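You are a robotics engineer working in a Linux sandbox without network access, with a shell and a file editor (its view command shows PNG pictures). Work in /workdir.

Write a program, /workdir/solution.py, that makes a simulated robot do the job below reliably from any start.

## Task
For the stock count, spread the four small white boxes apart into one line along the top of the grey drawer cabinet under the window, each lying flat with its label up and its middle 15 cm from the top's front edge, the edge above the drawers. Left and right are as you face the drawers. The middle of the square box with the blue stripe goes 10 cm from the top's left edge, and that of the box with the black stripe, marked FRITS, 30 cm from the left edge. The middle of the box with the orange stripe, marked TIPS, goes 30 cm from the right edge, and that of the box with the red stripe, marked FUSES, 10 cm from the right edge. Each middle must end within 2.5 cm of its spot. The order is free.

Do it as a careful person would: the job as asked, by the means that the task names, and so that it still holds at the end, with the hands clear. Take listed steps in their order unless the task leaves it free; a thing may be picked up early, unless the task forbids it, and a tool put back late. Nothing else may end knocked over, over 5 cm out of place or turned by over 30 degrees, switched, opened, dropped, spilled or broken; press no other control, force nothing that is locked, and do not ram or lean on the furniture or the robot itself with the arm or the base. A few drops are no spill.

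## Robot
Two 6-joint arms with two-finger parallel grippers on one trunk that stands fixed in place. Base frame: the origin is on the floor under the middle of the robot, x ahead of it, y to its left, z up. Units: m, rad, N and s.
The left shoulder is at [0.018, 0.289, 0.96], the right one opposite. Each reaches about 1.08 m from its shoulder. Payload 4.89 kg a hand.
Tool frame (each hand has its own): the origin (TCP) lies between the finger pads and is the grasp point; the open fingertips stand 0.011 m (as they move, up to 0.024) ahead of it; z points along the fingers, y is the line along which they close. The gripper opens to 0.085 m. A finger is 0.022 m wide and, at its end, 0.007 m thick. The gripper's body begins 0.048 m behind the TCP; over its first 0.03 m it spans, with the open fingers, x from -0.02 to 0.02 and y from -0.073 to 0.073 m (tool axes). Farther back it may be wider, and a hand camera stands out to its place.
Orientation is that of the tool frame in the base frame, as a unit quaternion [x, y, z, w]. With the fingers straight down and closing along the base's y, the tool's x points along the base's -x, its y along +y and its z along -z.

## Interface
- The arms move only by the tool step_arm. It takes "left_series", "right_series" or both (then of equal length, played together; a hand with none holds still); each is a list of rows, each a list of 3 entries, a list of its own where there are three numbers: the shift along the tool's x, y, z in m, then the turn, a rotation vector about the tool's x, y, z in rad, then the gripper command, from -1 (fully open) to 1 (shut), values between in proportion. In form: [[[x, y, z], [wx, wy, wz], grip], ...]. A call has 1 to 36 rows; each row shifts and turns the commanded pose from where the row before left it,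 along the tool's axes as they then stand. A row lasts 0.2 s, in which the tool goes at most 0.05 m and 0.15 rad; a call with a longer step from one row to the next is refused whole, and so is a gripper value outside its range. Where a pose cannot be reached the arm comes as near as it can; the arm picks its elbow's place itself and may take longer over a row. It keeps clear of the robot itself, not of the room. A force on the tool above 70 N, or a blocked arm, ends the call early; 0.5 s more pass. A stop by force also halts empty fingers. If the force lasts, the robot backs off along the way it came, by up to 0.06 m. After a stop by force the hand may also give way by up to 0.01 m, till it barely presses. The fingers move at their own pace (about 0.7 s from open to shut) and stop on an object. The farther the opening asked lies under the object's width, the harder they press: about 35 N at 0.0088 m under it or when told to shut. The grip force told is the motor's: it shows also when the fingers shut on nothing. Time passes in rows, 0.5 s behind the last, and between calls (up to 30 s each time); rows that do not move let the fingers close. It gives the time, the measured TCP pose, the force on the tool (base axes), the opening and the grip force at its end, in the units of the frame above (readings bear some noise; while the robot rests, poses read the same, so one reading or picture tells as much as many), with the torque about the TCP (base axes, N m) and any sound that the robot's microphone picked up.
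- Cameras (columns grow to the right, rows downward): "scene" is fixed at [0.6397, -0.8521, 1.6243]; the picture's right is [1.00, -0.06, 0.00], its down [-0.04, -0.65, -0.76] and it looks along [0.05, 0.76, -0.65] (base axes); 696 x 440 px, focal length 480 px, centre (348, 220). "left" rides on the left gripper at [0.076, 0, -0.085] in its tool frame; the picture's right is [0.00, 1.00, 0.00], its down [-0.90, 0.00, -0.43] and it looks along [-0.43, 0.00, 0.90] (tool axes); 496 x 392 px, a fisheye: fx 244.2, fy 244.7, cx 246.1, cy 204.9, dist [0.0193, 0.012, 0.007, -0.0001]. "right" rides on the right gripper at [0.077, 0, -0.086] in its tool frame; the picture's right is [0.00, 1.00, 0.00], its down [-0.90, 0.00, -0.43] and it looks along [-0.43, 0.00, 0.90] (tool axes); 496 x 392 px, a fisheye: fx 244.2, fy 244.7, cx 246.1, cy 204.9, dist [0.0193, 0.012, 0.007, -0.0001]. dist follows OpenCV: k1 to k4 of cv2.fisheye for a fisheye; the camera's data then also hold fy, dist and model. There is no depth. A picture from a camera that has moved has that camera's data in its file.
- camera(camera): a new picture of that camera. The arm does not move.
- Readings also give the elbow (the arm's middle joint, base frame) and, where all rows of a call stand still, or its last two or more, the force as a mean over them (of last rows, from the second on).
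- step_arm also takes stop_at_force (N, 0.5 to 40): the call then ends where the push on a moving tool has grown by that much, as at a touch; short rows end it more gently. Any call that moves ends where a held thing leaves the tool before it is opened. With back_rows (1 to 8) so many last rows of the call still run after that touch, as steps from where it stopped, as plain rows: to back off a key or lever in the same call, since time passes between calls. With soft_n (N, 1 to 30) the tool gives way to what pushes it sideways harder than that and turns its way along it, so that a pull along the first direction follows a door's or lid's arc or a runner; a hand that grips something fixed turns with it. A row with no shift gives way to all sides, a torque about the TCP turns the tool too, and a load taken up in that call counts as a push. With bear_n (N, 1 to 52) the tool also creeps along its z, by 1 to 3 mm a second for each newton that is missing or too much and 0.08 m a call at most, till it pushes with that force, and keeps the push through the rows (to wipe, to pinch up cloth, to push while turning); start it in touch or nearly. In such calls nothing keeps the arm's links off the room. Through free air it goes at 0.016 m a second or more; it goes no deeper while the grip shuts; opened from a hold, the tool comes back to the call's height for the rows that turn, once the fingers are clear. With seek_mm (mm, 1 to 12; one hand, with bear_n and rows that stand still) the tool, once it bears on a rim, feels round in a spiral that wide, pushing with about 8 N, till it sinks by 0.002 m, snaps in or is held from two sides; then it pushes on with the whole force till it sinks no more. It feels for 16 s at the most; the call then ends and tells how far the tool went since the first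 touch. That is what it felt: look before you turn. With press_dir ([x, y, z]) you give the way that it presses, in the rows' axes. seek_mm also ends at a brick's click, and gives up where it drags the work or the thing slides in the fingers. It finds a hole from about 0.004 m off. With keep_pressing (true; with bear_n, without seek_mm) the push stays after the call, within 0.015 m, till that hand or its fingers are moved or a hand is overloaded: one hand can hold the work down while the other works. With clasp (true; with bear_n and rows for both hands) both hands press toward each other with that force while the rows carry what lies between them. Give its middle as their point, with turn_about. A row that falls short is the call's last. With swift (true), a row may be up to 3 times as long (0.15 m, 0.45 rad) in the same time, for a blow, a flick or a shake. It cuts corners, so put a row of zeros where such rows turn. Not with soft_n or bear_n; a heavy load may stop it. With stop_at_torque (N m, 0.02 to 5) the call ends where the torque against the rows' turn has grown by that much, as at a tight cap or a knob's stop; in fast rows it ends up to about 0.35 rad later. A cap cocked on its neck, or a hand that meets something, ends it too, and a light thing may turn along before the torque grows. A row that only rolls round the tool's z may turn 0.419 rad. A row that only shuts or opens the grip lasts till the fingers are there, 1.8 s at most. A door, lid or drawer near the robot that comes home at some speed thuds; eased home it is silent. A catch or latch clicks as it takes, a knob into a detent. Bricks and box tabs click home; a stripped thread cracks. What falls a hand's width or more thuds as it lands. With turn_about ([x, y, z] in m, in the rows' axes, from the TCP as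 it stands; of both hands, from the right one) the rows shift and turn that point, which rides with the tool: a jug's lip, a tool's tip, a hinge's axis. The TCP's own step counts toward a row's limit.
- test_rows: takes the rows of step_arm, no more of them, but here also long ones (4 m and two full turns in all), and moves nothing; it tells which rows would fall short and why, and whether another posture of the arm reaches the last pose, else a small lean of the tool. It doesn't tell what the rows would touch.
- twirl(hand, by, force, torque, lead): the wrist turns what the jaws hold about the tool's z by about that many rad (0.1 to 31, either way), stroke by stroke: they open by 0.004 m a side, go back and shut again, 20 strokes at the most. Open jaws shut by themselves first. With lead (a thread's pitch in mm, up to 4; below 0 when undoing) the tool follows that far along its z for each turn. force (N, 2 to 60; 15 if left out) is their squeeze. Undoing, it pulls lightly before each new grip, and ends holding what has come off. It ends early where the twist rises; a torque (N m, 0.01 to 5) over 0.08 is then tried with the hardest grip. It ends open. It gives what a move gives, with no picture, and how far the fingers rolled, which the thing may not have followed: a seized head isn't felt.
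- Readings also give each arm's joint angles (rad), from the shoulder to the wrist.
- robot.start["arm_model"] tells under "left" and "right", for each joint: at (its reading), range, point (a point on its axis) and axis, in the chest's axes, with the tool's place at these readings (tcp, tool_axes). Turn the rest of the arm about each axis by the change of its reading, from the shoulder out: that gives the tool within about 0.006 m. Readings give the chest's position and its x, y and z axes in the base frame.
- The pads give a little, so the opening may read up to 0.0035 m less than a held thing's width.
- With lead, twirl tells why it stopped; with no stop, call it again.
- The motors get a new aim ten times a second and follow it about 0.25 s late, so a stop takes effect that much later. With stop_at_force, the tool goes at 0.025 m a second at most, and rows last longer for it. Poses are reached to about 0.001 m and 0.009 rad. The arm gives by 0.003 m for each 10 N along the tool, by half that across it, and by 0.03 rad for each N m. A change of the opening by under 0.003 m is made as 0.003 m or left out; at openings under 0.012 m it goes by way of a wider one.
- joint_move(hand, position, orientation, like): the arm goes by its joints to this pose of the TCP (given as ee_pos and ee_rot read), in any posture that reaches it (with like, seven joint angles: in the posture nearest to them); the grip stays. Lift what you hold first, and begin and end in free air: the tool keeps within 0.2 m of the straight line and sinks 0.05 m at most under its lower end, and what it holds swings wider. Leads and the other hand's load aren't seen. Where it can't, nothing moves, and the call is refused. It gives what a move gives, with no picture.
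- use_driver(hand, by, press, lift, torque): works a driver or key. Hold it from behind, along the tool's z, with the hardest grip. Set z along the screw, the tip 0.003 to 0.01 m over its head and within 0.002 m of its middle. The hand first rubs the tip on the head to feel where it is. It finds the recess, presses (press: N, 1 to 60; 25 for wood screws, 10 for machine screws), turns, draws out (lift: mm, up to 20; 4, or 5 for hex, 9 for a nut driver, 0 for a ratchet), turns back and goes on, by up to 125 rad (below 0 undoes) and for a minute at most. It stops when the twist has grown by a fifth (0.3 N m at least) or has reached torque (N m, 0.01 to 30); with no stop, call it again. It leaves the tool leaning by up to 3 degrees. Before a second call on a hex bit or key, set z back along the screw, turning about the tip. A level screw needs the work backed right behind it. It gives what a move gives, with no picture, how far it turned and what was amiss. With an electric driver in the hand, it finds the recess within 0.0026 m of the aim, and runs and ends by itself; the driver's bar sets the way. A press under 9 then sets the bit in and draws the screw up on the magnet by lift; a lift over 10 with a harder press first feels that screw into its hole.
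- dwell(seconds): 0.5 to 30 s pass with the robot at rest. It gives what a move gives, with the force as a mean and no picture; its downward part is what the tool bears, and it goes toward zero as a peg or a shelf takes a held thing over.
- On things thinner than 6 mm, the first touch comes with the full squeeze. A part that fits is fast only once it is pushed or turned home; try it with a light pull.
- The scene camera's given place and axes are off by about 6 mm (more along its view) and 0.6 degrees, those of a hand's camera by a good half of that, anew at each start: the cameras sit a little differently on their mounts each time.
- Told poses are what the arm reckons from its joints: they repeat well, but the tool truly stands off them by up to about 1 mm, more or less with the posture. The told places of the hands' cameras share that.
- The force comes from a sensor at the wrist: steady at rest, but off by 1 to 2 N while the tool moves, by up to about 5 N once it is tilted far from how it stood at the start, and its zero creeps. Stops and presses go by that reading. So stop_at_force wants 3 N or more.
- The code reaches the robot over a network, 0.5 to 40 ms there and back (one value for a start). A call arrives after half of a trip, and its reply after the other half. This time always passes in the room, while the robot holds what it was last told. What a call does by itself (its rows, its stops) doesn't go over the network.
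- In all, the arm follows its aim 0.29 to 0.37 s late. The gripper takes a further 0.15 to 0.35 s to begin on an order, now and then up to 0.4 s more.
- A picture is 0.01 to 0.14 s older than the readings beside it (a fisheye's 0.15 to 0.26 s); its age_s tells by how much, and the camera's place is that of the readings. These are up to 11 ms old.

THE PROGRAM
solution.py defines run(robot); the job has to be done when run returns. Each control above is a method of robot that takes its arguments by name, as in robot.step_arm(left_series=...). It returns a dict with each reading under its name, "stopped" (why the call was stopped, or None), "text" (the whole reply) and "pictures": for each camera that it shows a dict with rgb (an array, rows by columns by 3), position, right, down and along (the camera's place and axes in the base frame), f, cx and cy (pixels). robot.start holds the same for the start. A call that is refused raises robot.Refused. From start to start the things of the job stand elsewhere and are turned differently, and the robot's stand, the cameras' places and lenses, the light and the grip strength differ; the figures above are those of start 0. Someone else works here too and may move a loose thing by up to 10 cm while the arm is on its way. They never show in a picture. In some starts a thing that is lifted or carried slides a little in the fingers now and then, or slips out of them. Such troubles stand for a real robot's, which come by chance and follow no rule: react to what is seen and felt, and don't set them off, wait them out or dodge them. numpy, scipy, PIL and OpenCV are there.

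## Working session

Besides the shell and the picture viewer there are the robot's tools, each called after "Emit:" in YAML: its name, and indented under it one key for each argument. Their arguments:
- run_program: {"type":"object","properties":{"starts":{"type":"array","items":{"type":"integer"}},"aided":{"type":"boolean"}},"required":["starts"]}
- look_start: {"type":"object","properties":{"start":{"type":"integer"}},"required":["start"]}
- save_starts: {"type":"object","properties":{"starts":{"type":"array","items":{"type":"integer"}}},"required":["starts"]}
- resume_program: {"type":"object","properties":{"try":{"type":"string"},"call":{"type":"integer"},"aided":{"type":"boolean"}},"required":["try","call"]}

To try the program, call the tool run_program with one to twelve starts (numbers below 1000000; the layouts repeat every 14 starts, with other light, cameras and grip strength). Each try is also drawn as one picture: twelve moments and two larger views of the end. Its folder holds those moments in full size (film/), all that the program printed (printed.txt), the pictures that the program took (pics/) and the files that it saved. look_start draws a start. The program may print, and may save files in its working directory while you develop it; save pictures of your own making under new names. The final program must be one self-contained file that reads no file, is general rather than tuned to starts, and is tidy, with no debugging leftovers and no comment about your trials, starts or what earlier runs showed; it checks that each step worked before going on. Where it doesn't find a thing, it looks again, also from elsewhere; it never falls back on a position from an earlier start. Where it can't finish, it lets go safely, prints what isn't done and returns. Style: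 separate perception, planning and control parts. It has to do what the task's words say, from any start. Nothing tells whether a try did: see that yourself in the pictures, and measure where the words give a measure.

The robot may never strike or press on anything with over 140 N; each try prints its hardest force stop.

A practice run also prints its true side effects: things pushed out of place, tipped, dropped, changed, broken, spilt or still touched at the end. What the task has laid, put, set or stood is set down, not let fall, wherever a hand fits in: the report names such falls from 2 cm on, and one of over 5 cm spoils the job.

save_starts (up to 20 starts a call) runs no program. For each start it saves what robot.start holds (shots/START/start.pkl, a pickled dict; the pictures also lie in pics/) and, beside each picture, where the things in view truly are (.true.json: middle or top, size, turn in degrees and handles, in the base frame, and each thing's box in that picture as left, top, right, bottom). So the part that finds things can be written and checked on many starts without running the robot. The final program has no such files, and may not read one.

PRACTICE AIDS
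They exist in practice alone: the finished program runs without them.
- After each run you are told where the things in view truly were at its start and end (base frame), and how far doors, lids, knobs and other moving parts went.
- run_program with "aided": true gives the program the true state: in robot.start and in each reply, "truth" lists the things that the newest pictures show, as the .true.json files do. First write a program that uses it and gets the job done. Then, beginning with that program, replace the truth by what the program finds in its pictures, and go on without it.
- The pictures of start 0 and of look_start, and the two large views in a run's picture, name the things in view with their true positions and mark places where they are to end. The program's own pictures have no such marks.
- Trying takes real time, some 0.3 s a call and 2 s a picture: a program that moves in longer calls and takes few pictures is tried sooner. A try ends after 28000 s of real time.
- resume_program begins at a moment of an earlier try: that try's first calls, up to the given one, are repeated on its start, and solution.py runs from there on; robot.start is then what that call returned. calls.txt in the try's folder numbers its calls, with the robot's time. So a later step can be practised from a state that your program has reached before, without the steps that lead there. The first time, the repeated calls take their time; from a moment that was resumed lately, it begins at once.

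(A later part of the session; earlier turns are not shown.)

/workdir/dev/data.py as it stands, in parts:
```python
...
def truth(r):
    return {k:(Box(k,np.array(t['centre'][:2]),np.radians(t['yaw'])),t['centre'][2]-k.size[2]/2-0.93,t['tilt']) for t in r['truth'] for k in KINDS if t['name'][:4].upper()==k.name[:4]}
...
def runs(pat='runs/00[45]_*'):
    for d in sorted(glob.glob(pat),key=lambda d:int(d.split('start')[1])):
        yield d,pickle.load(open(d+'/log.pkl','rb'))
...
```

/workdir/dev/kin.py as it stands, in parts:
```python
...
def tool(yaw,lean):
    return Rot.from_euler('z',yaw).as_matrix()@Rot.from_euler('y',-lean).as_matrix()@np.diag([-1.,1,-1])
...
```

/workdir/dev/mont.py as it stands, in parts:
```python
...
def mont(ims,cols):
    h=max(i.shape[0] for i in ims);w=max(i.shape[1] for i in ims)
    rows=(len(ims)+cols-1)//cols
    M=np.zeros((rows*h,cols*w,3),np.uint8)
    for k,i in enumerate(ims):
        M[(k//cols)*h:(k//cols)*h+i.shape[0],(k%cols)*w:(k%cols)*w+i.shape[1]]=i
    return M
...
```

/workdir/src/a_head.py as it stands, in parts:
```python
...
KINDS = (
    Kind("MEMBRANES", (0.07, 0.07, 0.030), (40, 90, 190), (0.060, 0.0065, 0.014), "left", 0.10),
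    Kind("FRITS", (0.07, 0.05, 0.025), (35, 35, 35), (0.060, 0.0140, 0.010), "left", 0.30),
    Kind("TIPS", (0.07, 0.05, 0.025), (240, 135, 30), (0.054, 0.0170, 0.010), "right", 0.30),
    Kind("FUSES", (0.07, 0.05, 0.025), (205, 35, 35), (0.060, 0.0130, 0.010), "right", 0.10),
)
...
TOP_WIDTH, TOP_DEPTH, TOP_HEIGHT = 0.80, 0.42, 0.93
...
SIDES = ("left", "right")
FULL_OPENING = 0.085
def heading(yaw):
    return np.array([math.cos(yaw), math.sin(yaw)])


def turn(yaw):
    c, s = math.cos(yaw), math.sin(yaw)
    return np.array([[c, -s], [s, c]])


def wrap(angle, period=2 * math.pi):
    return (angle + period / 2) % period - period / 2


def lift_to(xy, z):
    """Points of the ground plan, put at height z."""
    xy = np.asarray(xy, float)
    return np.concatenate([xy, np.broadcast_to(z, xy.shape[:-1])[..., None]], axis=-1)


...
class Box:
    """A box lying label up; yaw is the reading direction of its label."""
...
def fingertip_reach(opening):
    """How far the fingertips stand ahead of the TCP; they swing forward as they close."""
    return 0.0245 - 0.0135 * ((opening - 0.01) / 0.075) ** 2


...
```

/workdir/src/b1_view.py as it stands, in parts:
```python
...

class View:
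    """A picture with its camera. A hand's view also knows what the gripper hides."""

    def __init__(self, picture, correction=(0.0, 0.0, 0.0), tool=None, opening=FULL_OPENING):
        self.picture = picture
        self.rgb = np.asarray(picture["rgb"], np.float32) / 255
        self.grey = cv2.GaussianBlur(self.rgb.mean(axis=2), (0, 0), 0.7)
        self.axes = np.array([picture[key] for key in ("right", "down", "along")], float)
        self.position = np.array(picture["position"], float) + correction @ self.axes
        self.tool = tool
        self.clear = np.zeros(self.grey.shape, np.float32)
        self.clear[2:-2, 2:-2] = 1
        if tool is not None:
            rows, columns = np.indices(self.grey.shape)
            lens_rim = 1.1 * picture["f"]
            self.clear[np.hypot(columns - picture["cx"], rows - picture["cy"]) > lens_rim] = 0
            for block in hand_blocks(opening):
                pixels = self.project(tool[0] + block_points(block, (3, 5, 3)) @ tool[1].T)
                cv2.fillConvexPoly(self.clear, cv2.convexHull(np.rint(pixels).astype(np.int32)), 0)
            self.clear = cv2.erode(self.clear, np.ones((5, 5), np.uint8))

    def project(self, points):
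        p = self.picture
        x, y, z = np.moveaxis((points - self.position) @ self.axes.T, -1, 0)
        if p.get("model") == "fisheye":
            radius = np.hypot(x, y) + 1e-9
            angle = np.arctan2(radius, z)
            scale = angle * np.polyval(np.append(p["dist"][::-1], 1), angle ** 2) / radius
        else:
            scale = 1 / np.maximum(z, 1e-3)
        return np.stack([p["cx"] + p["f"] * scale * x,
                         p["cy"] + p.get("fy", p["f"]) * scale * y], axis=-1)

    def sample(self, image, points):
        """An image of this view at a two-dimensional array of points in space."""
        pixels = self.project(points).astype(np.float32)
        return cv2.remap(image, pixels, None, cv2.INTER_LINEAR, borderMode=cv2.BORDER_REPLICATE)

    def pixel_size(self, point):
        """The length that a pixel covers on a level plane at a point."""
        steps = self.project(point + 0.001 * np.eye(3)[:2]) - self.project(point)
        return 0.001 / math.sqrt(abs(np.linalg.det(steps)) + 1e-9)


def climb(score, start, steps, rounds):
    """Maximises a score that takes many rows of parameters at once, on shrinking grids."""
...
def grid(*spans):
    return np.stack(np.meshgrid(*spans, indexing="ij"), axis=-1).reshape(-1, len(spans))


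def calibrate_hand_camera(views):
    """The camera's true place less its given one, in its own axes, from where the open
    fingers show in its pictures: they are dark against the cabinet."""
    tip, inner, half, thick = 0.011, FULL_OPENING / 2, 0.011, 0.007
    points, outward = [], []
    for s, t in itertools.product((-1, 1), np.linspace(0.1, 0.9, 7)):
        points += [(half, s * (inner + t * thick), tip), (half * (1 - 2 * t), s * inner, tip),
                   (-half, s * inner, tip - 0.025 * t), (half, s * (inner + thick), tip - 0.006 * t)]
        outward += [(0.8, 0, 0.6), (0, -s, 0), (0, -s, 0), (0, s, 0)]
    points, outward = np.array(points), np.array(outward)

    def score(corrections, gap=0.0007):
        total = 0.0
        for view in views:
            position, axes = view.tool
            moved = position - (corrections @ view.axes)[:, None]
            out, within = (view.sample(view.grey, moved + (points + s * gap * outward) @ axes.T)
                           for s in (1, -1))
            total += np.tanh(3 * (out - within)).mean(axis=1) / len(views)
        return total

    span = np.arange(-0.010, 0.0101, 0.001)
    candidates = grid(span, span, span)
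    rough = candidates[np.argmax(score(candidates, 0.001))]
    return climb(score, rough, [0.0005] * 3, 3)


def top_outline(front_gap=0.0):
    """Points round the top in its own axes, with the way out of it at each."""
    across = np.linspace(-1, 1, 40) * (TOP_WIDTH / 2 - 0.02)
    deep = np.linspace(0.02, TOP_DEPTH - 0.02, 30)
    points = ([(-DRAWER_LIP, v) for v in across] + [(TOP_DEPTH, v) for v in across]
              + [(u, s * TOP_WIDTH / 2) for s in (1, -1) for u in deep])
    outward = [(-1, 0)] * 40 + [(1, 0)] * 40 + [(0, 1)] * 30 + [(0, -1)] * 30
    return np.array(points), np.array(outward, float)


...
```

View /workdir/dev/a.png

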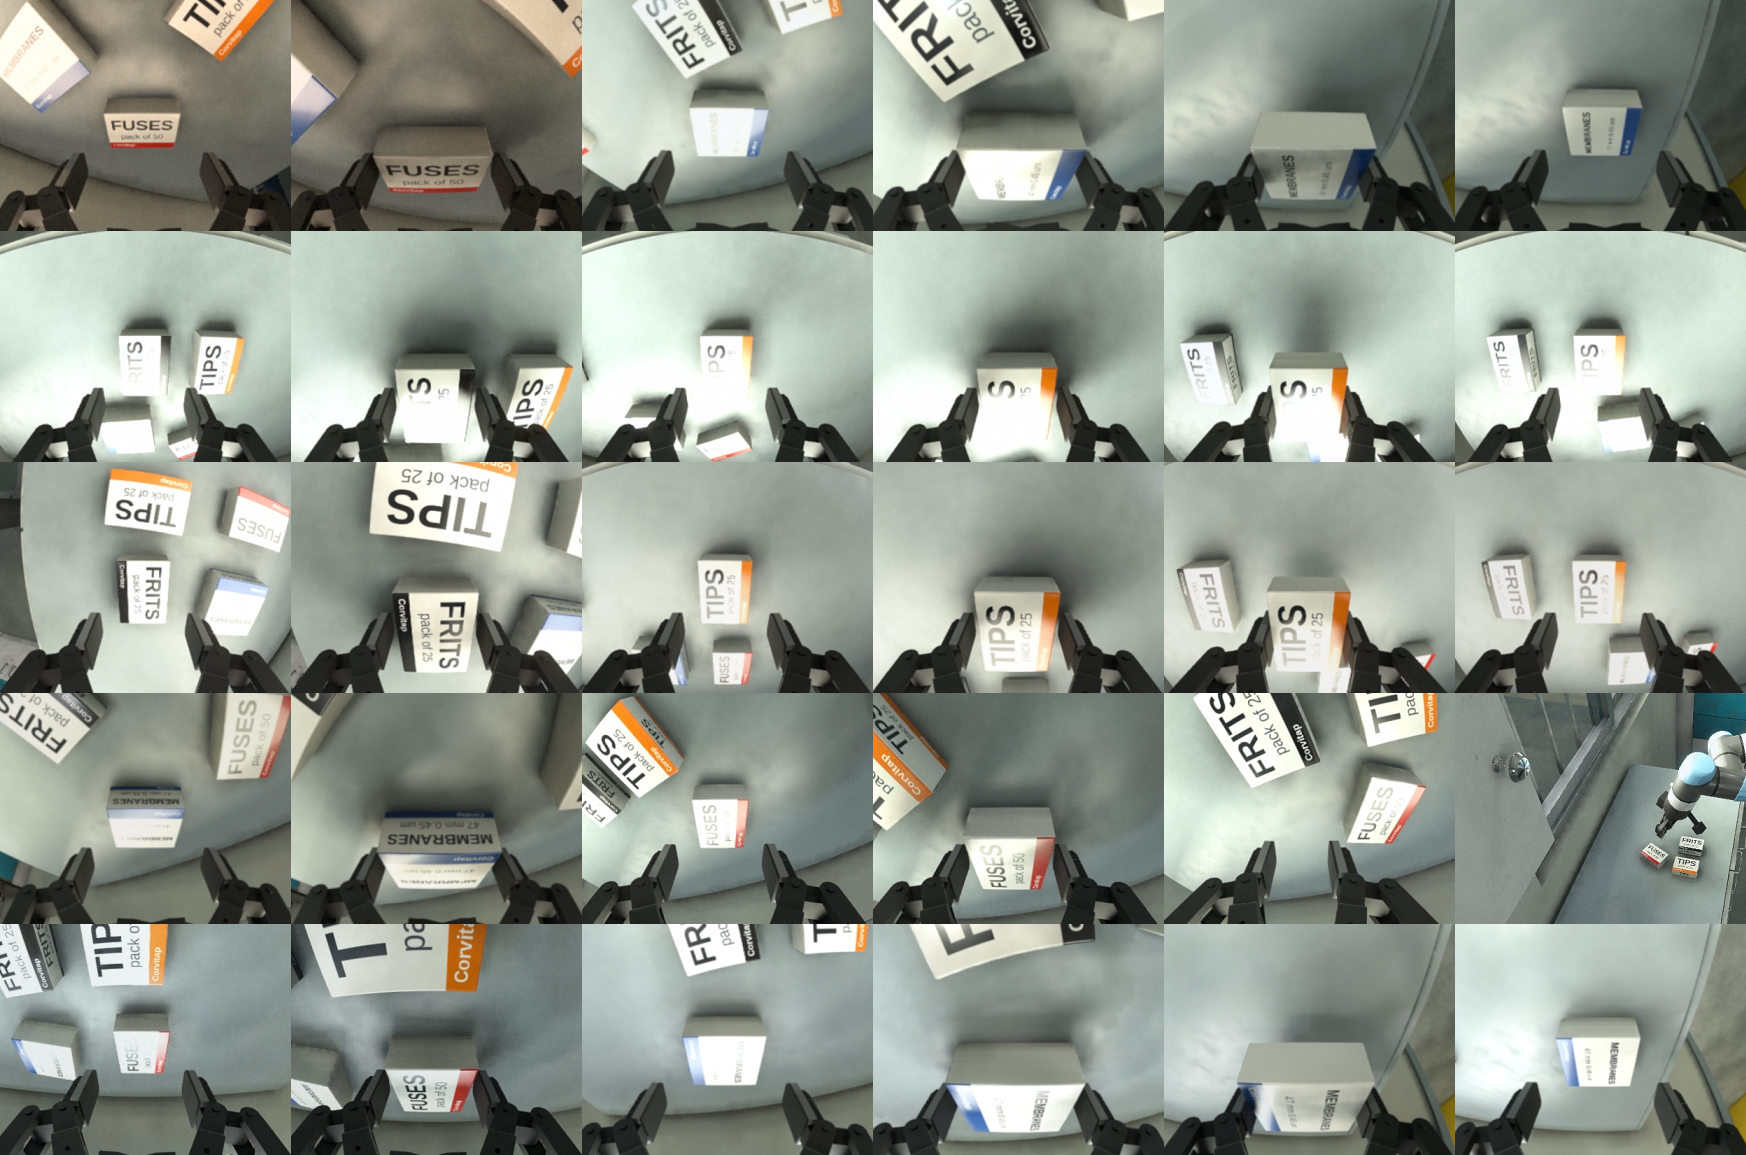

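```bash
cd /workdir; python3 - <<'E'
s=open('src/b1_view.py').read()
s=s.replace('''        self.grey = cv2.GaussianBlur(self.rgb.mean(axis=2), (0, 0), 0.7)
''','''        self.grey = cv2.GaussianBlur(self.rgb.mean(axis=2), (0, 0), 0.7)
        self.edges = {0: edge_field(self.rgb)}
''')
s=s.replace('''class View:''','''def edge_field(rgb):
    """Thin edges as vectors at twice their normal's angle, of length 1 where they are clear."""
    smooth = cv2.GaussianBlur(np.sqrt(rgb + 0.02), (0, 0), 1.0)
    dx, dy = (cv2.Sobel(smooth, cv2.CV_32F, *order, scale=1 / 8) for order in ((1, 0), (0, 1)))
    field = np.stack([(dx * dx - dy * dy).mean(axis=2), (2 * dx * dy).mean(axis=2)], axis=-1)
    energy = np.linalg.norm(field, axis=-1) + 1e-12
    crest = energy / cv2.dilate(energy, np.ones((3, 3), np.uint8))
    grain = 6 * np.median(energy) + 0.003 ** 2
    return field * (crest / (energy + grain))[..., None]


class View:''')
s=s.replace('''    def pixel_size(''','''    def edge_support(self, lines, blur):
        """How well the picture's edges follow lines, given as rows of points in space.

        Returns, for each piece of each line, the support, the length in pixels and
        where in the picture it lies.
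        """
        if blur not in self.edges:
            self.edges[blur] = cv2.GaussianBlur(self.edges[0], (0, 0), blur) * max(1.0, blur)
        pixels = self.project(lines).astype(np.float32)
        dx, dy = np.moveaxis(np.diff(pixels, axis=-2), -1, 0)
        middles = ((pixels[..., 1:, :] + pixels[..., :-1, :]) / 2).reshape(len(lines), -1, 2)
        field = cv2.remap(self.edges[blur], middles, None, cv2.INTER_LINEAR).reshape(*dx.shape, 2)
        square = dx * dx + dy * dy + 1e-9
        along = (field[..., 0] * (dy * dy - dx * dx) - field[..., 1] * 2 * dx * dy) / square
        support = np.maximum(0, 2 * along - np.linalg.norm(field, axis=-1))
        return support, np.sqrt(square), middles

    def pixel_size(''')
i=s.index('def calibrate_hand_camera');j=s.index('def top_outline')
s=s[:i]+'''def lines_between(ends, pieces):
    """Rows of points along straight lines, each line given by its two ends."""
    ends = np.array(ends, float)
    return np.linspace(ends[:, 0], ends[:, 1], pieces + 1, axis=1)


def calibrate_hand_camera(views):
    """The camera's true place less its given one, in its own axes, from where the open
    fingers' pads show in its pictures. Returns it with the support that it finds."""
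    tip, half = 0.011, 0.011
    ends = []
    for s in (-1, 1):
        inner, outer = s * FULL_OPENING / 2, s * (FULL_OPENING / 2 + 0.007)
        ends += [((half, inner, tip), (half, outer, tip)),
                 ((half, inner, tip), (-half, inner, tip)),
                 ((-half, inner, tip), (-half, inner, tip - 0.025)),
                 ((half, outer, tip), (half, outer, tip - 0.008))]
    lines = lines_between(ends, 6)

    def score(corrections, blur):
        total = 0.0
        for view in views:
            position, axes = view.tool
            moved = position - corrections @ view.axes
            support = view.edge_support(moved[:, None, None] + lines @ axes.T, blur)[0]
            total += support.mean(axis=(1, 2)) / len(views)
        return total

    span = np.arange(-0.009, 0.0091, 0.00075)
    candidates = grid(span, span, 1.6 * span)
    rough = candidates[np.argmax(score(candidates, 1.5))]
    return climb(lambda c: score(c, 0.6), rough, [0.0004, 0.0004, 0.0008], 3)


'''+s[j:]
open('src/b1_view.py','w').write(s)
E
cat > src/b2_box.py <<'E'

STRIPE_SHARE = 0.18            # of the label's depth
SIDE_NORMALS = np.array([[0, -1], [1, 0], [0, 1], [-1, 0]])


def box_lines(kind):
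    """A box's edges in its own axes: the top, the stripe, the foot and the corners."""
    x, y, height = kind.size[0] / 2, kind.size[1] / 2, kind.size[2]
    corners = [(-x, -y), (x, -y), (x, y), (-x, y)]
    ring = list(zip(corners, corners[1:] + corners[:1]))
    stripe = y * (2 * STRIPE_SHARE - 1)
    return lines_between([((*a, height), (*b, height)) for a, b in ring]
                         + [((-x, stripe, height), (x, stripe, height))]
                         + [((*a, 0), (*b, 0)) for a, b in ring]
                         + [((*a, 0), (*a, height)) for a in corners], 10)


def box_support(view, kind, poses, blur, raised=0.0):
    """For rows of x, y and yaw: the share of the box's visible edges that the picture
    shows, and the share of them that is in plain view. Glare counts neither way."""
    own = box_lines(kind)
    cos, sin = np.cos(poses[:, 2, None, None]), np.sin(poses[:, 2, None, None])
    x = poses[:, 0, None, None] + cos * own[..., 0] - sin * own[..., 1]
    y = poses[:, 1, None, None] + sin * own[..., 0] + cos * own[..., 1]
    lines = lift_to(np.stack([x, y], axis=-1), TOP_HEIGHT + raised + own[..., 2])
    support, length, middles = view.edge_support(lines, blur)

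    dx, dy = (view.position[:2] - poses[:, :2]).T
    cos, sin = cos[:, 0, 0], sin[:, 0, 0]
    camera = np.stack([cos * dx + sin * dy, cos * dy - sin * dx], axis=-1)
    beyond = camera @ SIDE_NORMALS.T - np.abs(SIDE_NORMALS) @ kind.size[:2] / 2
    facing = np.clip(beyond / (0.25 * (view.position[2] - TOP_HEIGHT)) - 0.3, 0, 1)
    weight = np.hstack([np.ones((len(poses), 5)), 0.5 * facing,
                        np.maximum(facing, np.roll(facing, 1, axis=1))])[..., None] * length
    clear, plain = (cv2.remap(image, middles, None, cv2.INTER_LINEAR).reshape(length.shape)
                    for image in (view.clear, view.unglared))
    whole = weight.sum(axis=(1, 2))
    in_view = (weight * clear * plain).sum(axis=(1, 2))
    shown = (weight * clear * support).sum(axis=(1, 2))
    return shown / (in_view + 0.2 * (whole - in_view)), in_view / whole


def fit_box(view, guess, reach, swing, raised=0.0):
    """Fits a box's edges near a guess. Returns the box, its support and its share in view."""
    pixel = view.pixel_size(np.append(guess.xy, TOP_HEIGHT + guess.kind.size[2]))
    step = max(0.002, reach / 8)
    span = np.arange(-reach, reach + 1e-6, step)
    turns = np.linspace(-swing, swing, 2 * math.ceil(swing / (step / 0.035)) + 1)
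    poses = [*guess.xy, guess.yaw] + grid(span, span, turns)
    blur = min(3.0, max(1.0, round(0.6 * step / pixel)))
    scores = box_support(view, guess.kind, poses, blur, raised)[0]
    fits = []
    for _ in range(3):
        pose = poses[np.argmax(scores)]
        scores[np.linalg.norm((poses - pose) * [1, 1, 0.035], axis=1) < 2.1 * step] = 0
        pose, _ = climb(lambda p: box_support(view, guess.kind, p, blur, raised)[0],
                        pose, [step / 2, step / 2, step / 0.07], 1)
        fits.append(climb(lambda p: box_support(view, guess.kind, p, 0.6, raised)[0],
                          pose, [0.0008, 0.0008, 0.02], 3))
    pose, support = max(fits, key=lambda fit: fit[1])
    in_view = float(box_support(view, guess.kind, pose[None], 0.6, raised)[1][0])
    return Box(guess.kind, pose[:2], wrap(float(pose[2]))), support, in_view

E
python3 - <<'E'
s=open('/workdir/src/b1_view.py').read()
s=s.replace('''        self.axes = np''','''        burnt = (self.grey > min(0.97, self.grey.max() - 0.025)).astype(np.uint8)
        self.unglared = 1 - cv2.erode(burnt, np.ones((5, 5), np.uint8)).astype(np.float32)
        self.axes = np''',1)
open('/workdir/src/b1_view.py','w').write(s)
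E
cat > dev/t3.py <<'E'
from dev.data import *
import sys
np.set_printoptions(precision=1,suppress=True,linewidth=200)
rng=np.random.default_rng(0)
ALL=[]
for d,log in runs():
    o=''
    for h in SIDES:
        a,sa=calibrate_hand_camera([view(log[0],h)]);b,sb=calibrate_hand_camera([view(r,h) for r in log[1:4] if h in r['pictures']])
        o+=f'{a*1000}{sa:.2f} {b*1000}{sb:.2f} | '
    cor=cal(log);print(d[-7:],o)
    for i,r in enumerate(log[1:],1):
        c=list(r['pictures'])[0]
        if c=='scene': continue
        v=view(r,c,cor);p,R=v.tool
        for k,(b,dz,tilt) in truth(r).items():
            rel=R.T@(np.append(b.xy,0.945+dz)-p)
            typ='survey' if p[2]>1.1 else 'hover' if abs(rel[2]-0.08)<0.02 and np.hypot(*rel[:2])<0.02 else 'grasp' if np.linalg.norm(rel)<0.03 and dz<0.005 else None
            if typ is None: continue
            g=Box(k,b.xy+rng.uniform(-.012,.012,2),b.yaw+rng.uniform(-.1,.1))
            t=time.time();f,s,iv=fit_box(v,g,0.02,0.15);t=time.time()-t
            e=(f.xy-b.xy)@turn(math.atan2(-R[0,1],R[1,1]))*1000
            a=rng.uniform(0,6.28);w=Box(k,b.xy+heading(a)*rng.uniform(.04,.1),b.yaw)
            fw,sw,ivw=fit_box(v,w,0.02,0.15)
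            if np.linalg.norm(fw.xy-b.xy)<0.005: sw=0
            ALL.append((typ,d[-7:],i,k.name,*e,np.degrees(wrap(f.yaw-b.yaw)),s,iv,sw,ivw,t))
pickle.dump(ALL,open('dev/t3.pkl','wb'))
for typ in ('survey','hover','grasp'):
    A=[a for a in ALL if a[0]==typ];X=np.array([a[4:] for a in A])
    print(typ,len(A),'med',np.median(X[:,:3],0),'p90',np.percentile(abs(X[:,:3]),90,0),'sup%',100*np.percentile(X[:,3],[0,2,10,50]),'wrong%',100*np.percentile(X[:,5],[50,90,98,100]),X[:,-1].mean())
    n=0
    for a in A:
        if (np.hypot(a[4],a[5])>(8 if typ=='survey' else 4) or abs(a[6])>4) and (typ!='survey' or a[8]>.5) and n<12: n+=1;print('   ',a[1:4],np.array(a[4:7]),100*np.array(a[7:9]))
E
time python3 -m dev.t3
```

```text
_start0 [ 0.8 -3.7 -7.4]0.51 [ 0.7 -4.5 -6.8]0.48 | [ 0.7 -1.5  1.6]0.48 [ 0.2 -1.5  2.2]0.50 | 
_start1 [-2.8  3.2  0. ]0.53 [-2.9 -2.7 -4.4]0.26 | [0.8 3.3 1.4]0.55 [0.5 2.9 2.8]0.38 | 
_start2 [ 3.5  0.7 11.2]0.51 [ 3.6  0.7 11.8]0.48 | [ 2.5 -2.5  0.2]0.55 [ 2.4 -2.6 -0.2]0.43 | 
_start3 [-3.2 -3.   0.8]0.48 [-3.3 -3.5  0.6]0.45 | [ 5.9  0.1 -4.2]0.57 [ 6.  -0.1 -4. ]0.44 | 
_start4 [-0.1 -2.5  8.4]0.58 [-0.2 -4.   9.8]0.44 | [-2.1 -3.4  5.6]0.42 [-1.7 -2.3  6.4]0.39 | 
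_start5 [ 1.1 -2.   2.4]0.53 [ 0.9 -2.4  2.4]0.48 | [6.6 0.5 1.4]0.46 [ 6.7 -1.3  2.4]0.46 | 
_start6 [ 3.8 -3.4  0.4]0.51 [ 3.4 -3.3  0.8]0.48 | [-1.3 -0.5  5.8]0.50 [-1.5 -0.1  6.2]0.49 | 
_start7 [-0.4 -1.7 -1.2]0.52 [-0.5 -1.8 -0.8]0.49 | [ 2.6 -0.4  9. ]0.42 [ 3.1 -0.2 10. ]0.41 | 
_start8 [ 2.2 -3.1  2.8]0.40 [ 2.1 -2.8  2.2]0.43 | [-0.3 -6.3 -5.4]0.56 [-0.3 -6.1 -5.4]0.35 | 
_start9 [ 1.  -0.3  5.8]0.48 [ 1.  -0.3  5.6]0.42 | [ 0.7 -1.3  0.8]0.44 [ 0.7 -0.9  1.4]0.48 | 
start10 [-3.4 -0.5 -4.4]0.49 [-2.9 -0.8 -4.2]0.42 | [4.7 2.4 3.4]0.52 [4.6 0.4 4.8]0.32 | 
start11 [ 1.2 -1.5  6.8]0.45 [ 1.3 -1.7  7. ]0.47 | [3.5 4.1 3.4]0.54 [3.6 4.5 3.8]0.45 | 
start12 [2.3 0.1 6. ]0.47 [ 2.3 -0.4  5.6]0.53 | [ 2.   2.9 -4.6]0.57 [ 1.7  3.2 -4.8]0.57 | 
start13 [-0.6 -2.1  1.4]0.48 [-0.3 -2.2  1.4]0.43 | [ 2.2  1.2 -0.6]0.48 [ 2.1  1.8 -0.4]0.44 | 
survey 320 med [-2.  -1.3 -0.3] p90 [4.5 6.  1.3] sup% [23.3 30.6 37.  49.3] wrong% [17.8 31.4 40.4 57.3] 0.049010197073221205
    ('_start1', 25, 'FUSES') [-6.5 15.8  0.3] [36.1 63. ]
    ('_start2', 44, 'MEMBRANES') [ -1.8 -10.4  -0.7] [33.5 53.5]
    ('_start3', 29, 'FUSES') [ 1.8 10.  -1. ] [36.3 62.5]
    ('_start6', 3, 'MEMBRANES') [-7.8 -5.4  0.5] [38.3 65.8]
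    ('_start6', 3, 'FUSES') [-7.7 -6.4  0.3] [ 44.2 100. ]
    ('_start6', 7, 'MEMBRANES') [-6.9 -4.9 -0.1] [43.8 97.4]
    ('_start6', 7, 'FUSES') [-7.5 -6.5 -0. ] [ 48.3 100. ]
    ('_start6', 30, 'FRITS') [-4.4 -7.2 -0.8] [ 45.2 100. ]
    ('_start7', 25, 'FUSES') [-3.2  8.8 -1.2] [38.9 61. ]
    ('_start8', 26, 'MEMBRANES') [-2.  -8.   0.7] [46.2 61.1]
    ('_start9', 22, 'FUSES') [-3.5  8.1 -1.4] [30.5 50.5]
    ('start10', 13, 'MEMBRANES') [-5.3 -9.5  0.4] [34.5 53.2]
hover 137 med [-1.9 -0.9 -0.1] p90 [3.4 2.2 1. ] sup% [28.  30.4 37.5 48.2] wrong% [17.9 29.5 34.3 60.9] 0.05412794029625663
    ('_start3', 24, 'FUSES') [-5.6 -1.   0.1] [ 49.8 100. ]
    ('_start3', 27, 'FUSES') [-4.2 -1.1  0.1] [34.  79.6]
    ('_start4', 15, 'FUSES') [-18.8   4.7   1.1] [38.4 47.2]
    ('_start4', 20, 'MEMBRANES') [-3.8 -2.2 -1.2] [ 42.5 100. ]
    ('_start4', 23, 'MEMBRANES') [-6.6 -2.5 -1. ] [ 46.7 100. ]
    ('_start6', 11, 'FUSES') [-9.7  1.9 -0.2] [35.1 56. ]
    ('_start6', 12, 'MEMBRANES') [-4.9 -3.1  0.2] [ 36.3 100. ]
    ('_start6', 15, 'MEMBRANES') [-4.2 -3.  -0.4] [ 42.8 100. ]
    ('_start7', 12, 'FUSES') [-4.4 -1.7  0.2] [ 44.8 100. ]
    ('_start8', 23, 'FUSES') [-16.4   1.4  -0.5] [30.6 64. ]
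    ('start13', 12, 'MEMBRANES') [-4.  -3.4  1.3] [ 43.9 100. ]
    ('start13', 15, 'MEMBRANES') [-4.2 -2.1  0.3] [37.8 97.1]
grasp 71 med [-2.4 -1.5 -0.1] p90 [5.4 3.1 1.2] sup% [31.2 32.5 39.  47.9] wrong% [17.1 28.8 40.5 47.8] 0.05407089582631286
    ('_start0', 5, 'MEMBRANES') [-6.2 -3.2  0.3] [49.8 76.5]
    ('_start1', 5, 'FUSES') [-3.9 -1.5  0. ] [49.8 89. ]
    ('_start2', 15, 'TIPS') [-4.  -2.9  0.6] [41.7 86.5]
    ('_start2', 25, 'MEMBRANES') [-5.1 -3.7 -0.7] [46.7 75.2]
    ('_start2', 33, 'FUSES') [-6.3 -4.5  0.4] [46.3 86.5]
    ('_start3', 17, 'MEMBRANES') [-20.3   8.4  -4.5] [47.4 77.3]
    ('_start3', 25, 'FUSES') [-8.5  4.2 -1. ] [58.5 83.5]
    ('_start4', 13, 'FUSES') [-4.4 -3.  -0.4] [46.8 84.3]
    ('_start4', 17, 'TIPS') [-3.9 -1.4 -1.3] [44.6 81.1]
    ('_start4', 21, 'MEMBRANES') [5.4 3.1 2.9] [32.3 74.3]
    ('_start5', 13, 'MEMBRANES') [-5.4  2.8 -1. ] [39.7 76.3]
    ('_start5', 21, 'FUSES') [-4.3 -2.  -0. ] [43.2 93.4]
real	1m19.369s
user	1m15.580s
sys	0m3.669s
```

```bash
cd /workdir; cat > dev/t4.py <<'E'
from dev.data import *
def draw(v,im,lines,col,o,S):
    for l in v.project(lines):
        cv2.polylines(im,[np.rint(((l-o+0.5)*S-0.5)*16).astype(np.int32)],False,col,1,cv2.LINE_AA,4)
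def blines(b,dz=0):
    own=box_lines(b.kind); return lift_to(b.xy+own[...,:2]@turn(b.yaw).T,0.93+dz+own[...,2])
if __name__=='__main__':
  ims=[]
  for s,i in [(0,5),(2,33),(3,17),(4,21)]:
    d,log=next(runs(f'runs/00[45]_start{s}'));cor=cal(log);r=log[i];c=list(r['pictures'])[0];v=view(r,c,cor)
    o=np.array([126,160]);S=3
    im=cv2.resize((255*v.rgb[160:330,126:366,::-1]**0.6).astype(np.uint8),None,fx=S,fy=S,interpolation=cv2.INTER_CUBIC)
    for k,(b,dz,t) in truth(r).items(): draw(v,im,blines(b),(0,0,255),o,S)
    g=r[c+'_grip_width'];tip=fingertip_reach(g);half=.011;ends=[]
    for s in (-1,1):
        inner,outer=s*g/2,s*(g/2+.007)
        ends += [((half, inner, tip), (half, outer, tip)),((half, inner, tip), (-half, inner, tip)),((-half, inner, tip), (-half, inner, tip - 0.025)),((half, outer, tip), (half, outer, tip - 0.008))]
    draw(v,im,v.tool[0]+lines_between(ends,4)@v.tool[1].T,(0,255,0),o,S)
    print(g,v.tool[1].T@(v.picture['position']-v.tool[0]),view(log[0],c).tool[1].T@(log[0]['pictures'][c]['position']-view(log[0],c).tool[0]))
    ims.append(im)
  cv2.imwrite('dev/a.png',mont(ims,2))
E
python3 -m dev.t4
```

```text
0.0851 [ 7.79507373e-02  2.39190200e-05 -8.61123219e-02] [ 0.0778 -0.0002 -0.0856]
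0.0844 [ 0.07680642 -0.00134803 -0.08561616] [ 0.07726852 -0.00152561 -0.08554291]
0.0853 [ 0.07647638 -0.00097095 -0.08674008] [ 0.07690205 -0.0009462  -0.0867    ]
0.084 [ 0.07509812  0.00059999 -0.08619932] [ 0.0757  0.0002 -0.0873]
```

View /workdir/dev/a.png

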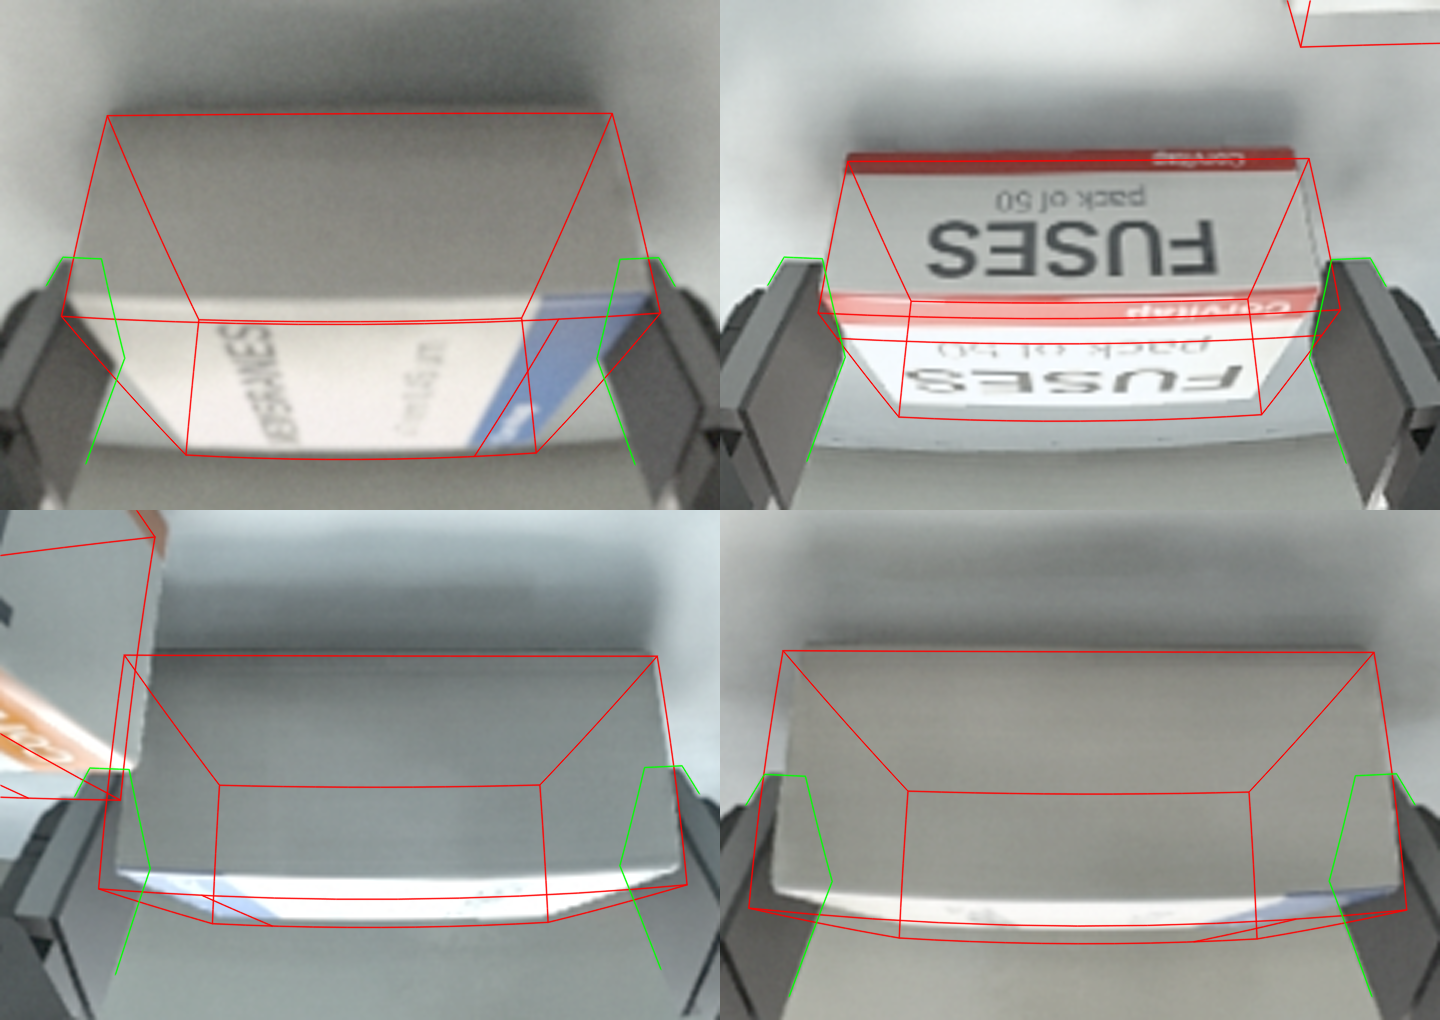

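```bash
cd /workdir; cat > dev/t5.py <<'E'
from dev.data import *
from scipy.optimize import minimize
np.set_printoptions(precision=1,suppress=True,linewidth=200)
OUT=[]
for d,log in runs():
    cor=cal(log)
    for h in SIDES:
        items=[]
        for r in log[1:]:
            if h in r['pictures']:
                v=view(r,h,cor)
                for k,(b,dz,t) in truth(r).items():
                    if dz<0.002 and np.linalg.norm(v.position[:2]-b.xy)<0.25 and box_support(v,k,np.array([[*b.xy,b.yaw]]),1)[1][0]>0.7: items.append((v,v.position.copy(),v.axes.copy(),k,np.array([[*b.xy,b.yaw]])))
        if len(items)<9: continue
        items=items[::max(1,len(items)//18)]
        def f(x,blur):
            s=0;Rm=Rotation.from_rotvec(x[3:6]*0.005).as_matrix()
            for v,p,A,k,pose in items:
                v.position=p+x[:3]*0.001@A;v.axes=Rm@A
                s+=box_support(v,replace(k,size=(k.size[0],k.size[1],k.size[2]+x[6]*0.001)),pose,blur)[0][0]
            return -s/len(items)
        x=np.zeros(7)
        for blur in (3,1.5):
            res=minimize(f,x,args=(blur,),method='Nelder-Mead',options=dict(initial_simplex=np.vstack([x,x+np.eye(7)*blur/2]),maxfev=200));x=res.x
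        print(d[-7:],h,len(items),cor[h]*1000,x[:3],np.degrees(x[3:6]*0.005),x[6:],'%.2f %.2f'%(-f(np.zeros(7),1.5),-res.fun))
        OUT.append(x)
print(np.mean(OUT,0),np.std(OUT,0))
E
time python3 -m dev.t5
```

```text
_start0 right 23 [ 0.4 -1.5  2. ] [-0.3  1.  -0.6] [-0.2 -0.3 -0. ] [-1.9] 0.40 0.64
_start1 right 21 [0.8 3.2 1.4] [ 0.6  0.  -0.8] [ 0.3 -0.2 -0.1] [-1.6] 0.36 0.56
_start2 left 13 [ 3.6  0.7 11. ] [-0.5  3.3 -4.8] [ 0.1 -0.5  0.2] [3.4] 0.43 0.56
_start2 right 35 [ 2.4 -2.5  0. ] [ 0.8 -1.6  0.4] [ 0.1 -0.3 -0. ] [-4.3] 0.36 0.52
_start3 left 10 [-3.3 -3.3  1. ] [-0.9  1.8 -2.8] [-0.5 -0.  -0.1] [-0.6] 0.43 0.57
_start3 right 26 [ 5.9  0.1 -4.2] [-0.3  0.1 -0.4] [ 0.3 -0.2  0.4] [-2.2] 0.40 0.61
_start4 left 25 [-0.2 -3.9  9.8] [-1.5 -0.2 -1.7] [ 0.4 -0.5  0.1] [-1.4] 0.35 0.60
_start5 left 17 [ 1.  -2.2  2.4] [ 0.5  2.  -2.9] [-0.1  0.1  0.1] [0.7] 0.46 0.61
_start5 right 18 [ 6.6 -1.6  2.8] [ 0.8 -2.   0.4] [0.  0.1 0.1] [-5.7] 0.41 0.61
_start6 left 9 [ 3.6 -3.4  0.2] [-0.4  1.4 -1. ] [ 0.1 -0.1 -0.4] [-1.3] 0.43 0.60
_start6 right 16 [-1.4 -0.2  6. ] [ 0.  -0.7 -1.4] [ 0.8 -0.2 -0.2] [-2.] 0.32 0.60
_start7 left 23 [-0.5 -1.7 -1. ] [-0.2  2.9 -3.6] [-0.3 -0.   0.3] [0.7] 0.42 0.58
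_start8 right 20 [-0.3 -6.2 -5.2] [ 0.3  0.8 -0.9] [ 0.  -0.2  0. ] [-1.8] 0.36 0.57
_start9 right 30 [ 0.7 -1.   1.4] [-1.8  0.6 -1.3] [ 0.2 -0.6  0.5] [-1.2] 0.43 0.58
start10 left 17 [-3.1 -0.6 -4.2] [-0.6  1.7 -2.6] [ 0.2 -0.6  0.2] [0.7] 0.42 0.59
start10 right 28 [4.5 0.5 4.4] [ 0.7  1.8 -1. ] [-0.1 -0.2 -0.4] [-0.6] 0.38 0.59
start11 left 15 [ 1.2 -1.6  6.8] [-0.1 -0.8  0.8] [ 0.2 -0.   0.1] [-3.3] 0.47 0.60
start11 right 23 [3.5 4.2 3.6] [-1.1  0.7 -1.4] [ 0.1 -0.2  0. ] [-1.3] 0.39 0.54
start12 right 23 [ 1.9  3.1 -4.8] [-0.7 -0.3 -1.3] [ 0.5 -0.4 -0.1] [-1.5] 0.41 0.64
start13 right 22 [ 2.1  1.6 -0.4] [-0.2  0.9 -0.3] [ 0.1 -0.4 -0.4] [-2.] 0.33 0.57
[-0.2  0.7 -1.4  0.4 -0.8  0.1 -1.4] [0.7 1.4 1.4 1.  0.7 0.8 1.9]
real	0m59.227s
user	0m55.827s
sys	0m1.327s
```

```bash
cd /workdir; python3 - <<'E'
s=open('src/b1_view.py').read()
s=s.replace('''np.stack([p["cx"] + p["f"] * scale * x,
                         p["cy"] + p.get("fy", p["f"]) * scale * y], axis=-1)''','''np.stack([p["cx"] - 0.5 + p["f"] * scale * x,
                         p["cy"] - 0.5 + p.get("fy", p["f"]) * scale * y], axis=-1)''')
s=s.replace("inner, outer = s * FULL_OPENING / 2, s * (FULL_OPENING / 2 + 0.007)","inner, outer = s * 0.0433, s * 0.0505")
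open('src/b1_view.py','w').write(s)
s=open('src/b2_box.py').read()
s=s.replace("STRIPE_SHARE = 0.18","STRIPE_SHARE = 0.19")
open('src/b2_box.py','w').write(s)
E
cat > dev/t6.py <<'E'
from dev.data import *
acc={k:[] for k in KINDS}
for d,log in runs():
    cor=cal(log)
    for r in log[4:]:
        c=list(r['pictures'])[0]
        if c=='scene': continue
        v=view(r,c,cor)
        for k,(b,dz,t) in truth(r).items():
            dd=np.linalg.norm(v.position[:2]-b.xy)
            if dz<0.002 and dd<0.11 and 1.05<v.position[2]<1.13:
                f,s,iv=fit_box(v,b,0.004,0.03)
                if s<0.48 or iv<0.97: continue
                X,Y=np.meshgrid((np.arange(320)-159.5)*0.00025,-(np.arange(320)-159.5)*0.00025)
                im=v.sample(v.rgb,lift_to(f.xy+np.stack([X,Y],-1)@turn(f.yaw).T,0.93+k.size[2]))
                acc[k].append(im/np.percentile(im[80:240,40:280].reshape(-1,3),80,axis=0))
M={k.name:np.median(a,0) for k,a in acc.items()};print([len(a) for a in acc.values()])
pickle.dump(M,open('dev/tex.pkl','wb'))
for k in KINDS:
    m=M[k.name];g=m.mean(2);h=int(k.size[1]/0.0005);y0=160-h+6;y1=160+h-int(2*h*.19)-5
    rows=np.where((g[y0:y1,28:292]<0.7).sum(1)>25)[0]+y0;rows=rows[rows<165]
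    cols=np.where((g[rows[0]:rows[-1],26:294]<0.75).sum(0)>2)[0]+26
    print(k.name,'w',(cols[-1]-cols[0]+1)*.25,'cx',((cols[-1]+cols[0])/2-159.5)*.25,'h',(rows[-1]-rows[0]+1)*.25,'cy',(159.5-(rows[0]+rows[-1])/2)*.25,'stripe',m[160+h-25:160+h-12,180:280].mean((0,1)).round(2),'ink',np.percentile(g[rows[0]:rows[-1],30:290],5).round(2),'mean',g[rows[0]:rows[-1],cols[0]:cols[-1]].mean().round(2))
cv2.imwrite('dev/a.png',mont([np.clip(230*m[:,:,::-1],0,255).astype(np.uint8) for m in M.values()],4))
E
python3 -m dev.t6
```

```text
[1, 37, 23, 2]Traceback (most recent call last):
  File "<frozen runpy>", line 203, in _run_module_as_main
  File "<frozen runpy>", line 88, in _run_code
  File "/workdir/dev/t6.py", line 22, in <module>
    cols=np.where((g[rows[0]:rows[-1],26:294]<0.75).sum(0)>2)[0]+26
                     ~~~~^^^
IndexError: index 0 is out of bounds for axis 0 with size 0
```

View /workdir/dev/a.png

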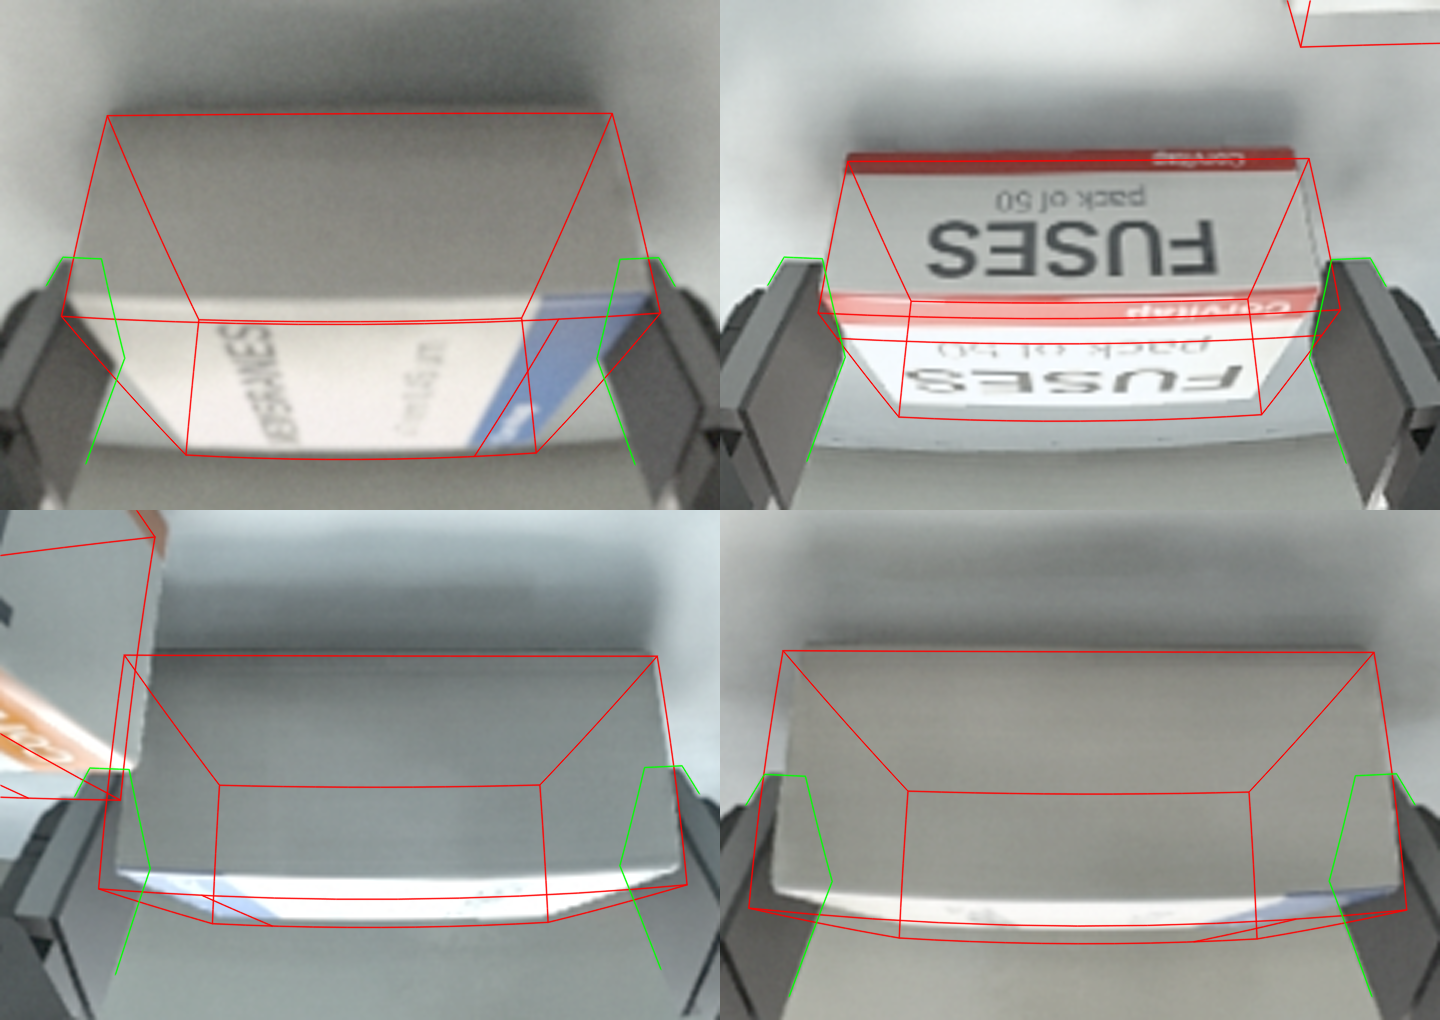

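```bash
cd /workdir; sed -i 's/dd<0.11 and 1.05<v.position\[2\]<1.13/dd<0.15 and 1.04<v.position[2]<1.13/; s/if s<0.48 or iv<0.97/if s<0.44 or iv<0.9/; s/<0.7).sum/<0.8).sum/; s/<0.75).sum/<0.85).sum/' dev/t6.py; python3 -m dev.t6 && cp dev/a.png dev/tex.png
```

```text
[18, 66, 43, 18]
MEMBRANES w 59.25 cx -0.375 h 5.75 cy 13.625 stripe [0.37 0.5  0.75] ink 0.64 mean 0.76
FRITS w 57.75 cx 0.125 h 14.25 cy 9.875 stripe [0.35 0.35 0.36] ink 0.52 mean 0.83
TIPS w 53.25 cx -0.375 h 16.75 cy 9.875 stripe [0.99 0.7  0.4 ] ink 0.42 mean 0.82
FUSES w 57.75 cx -0.125 h 11.5 cy 10.0 stripe [0.99 0.71 0.65] ink 0.75 mean 0.88
```

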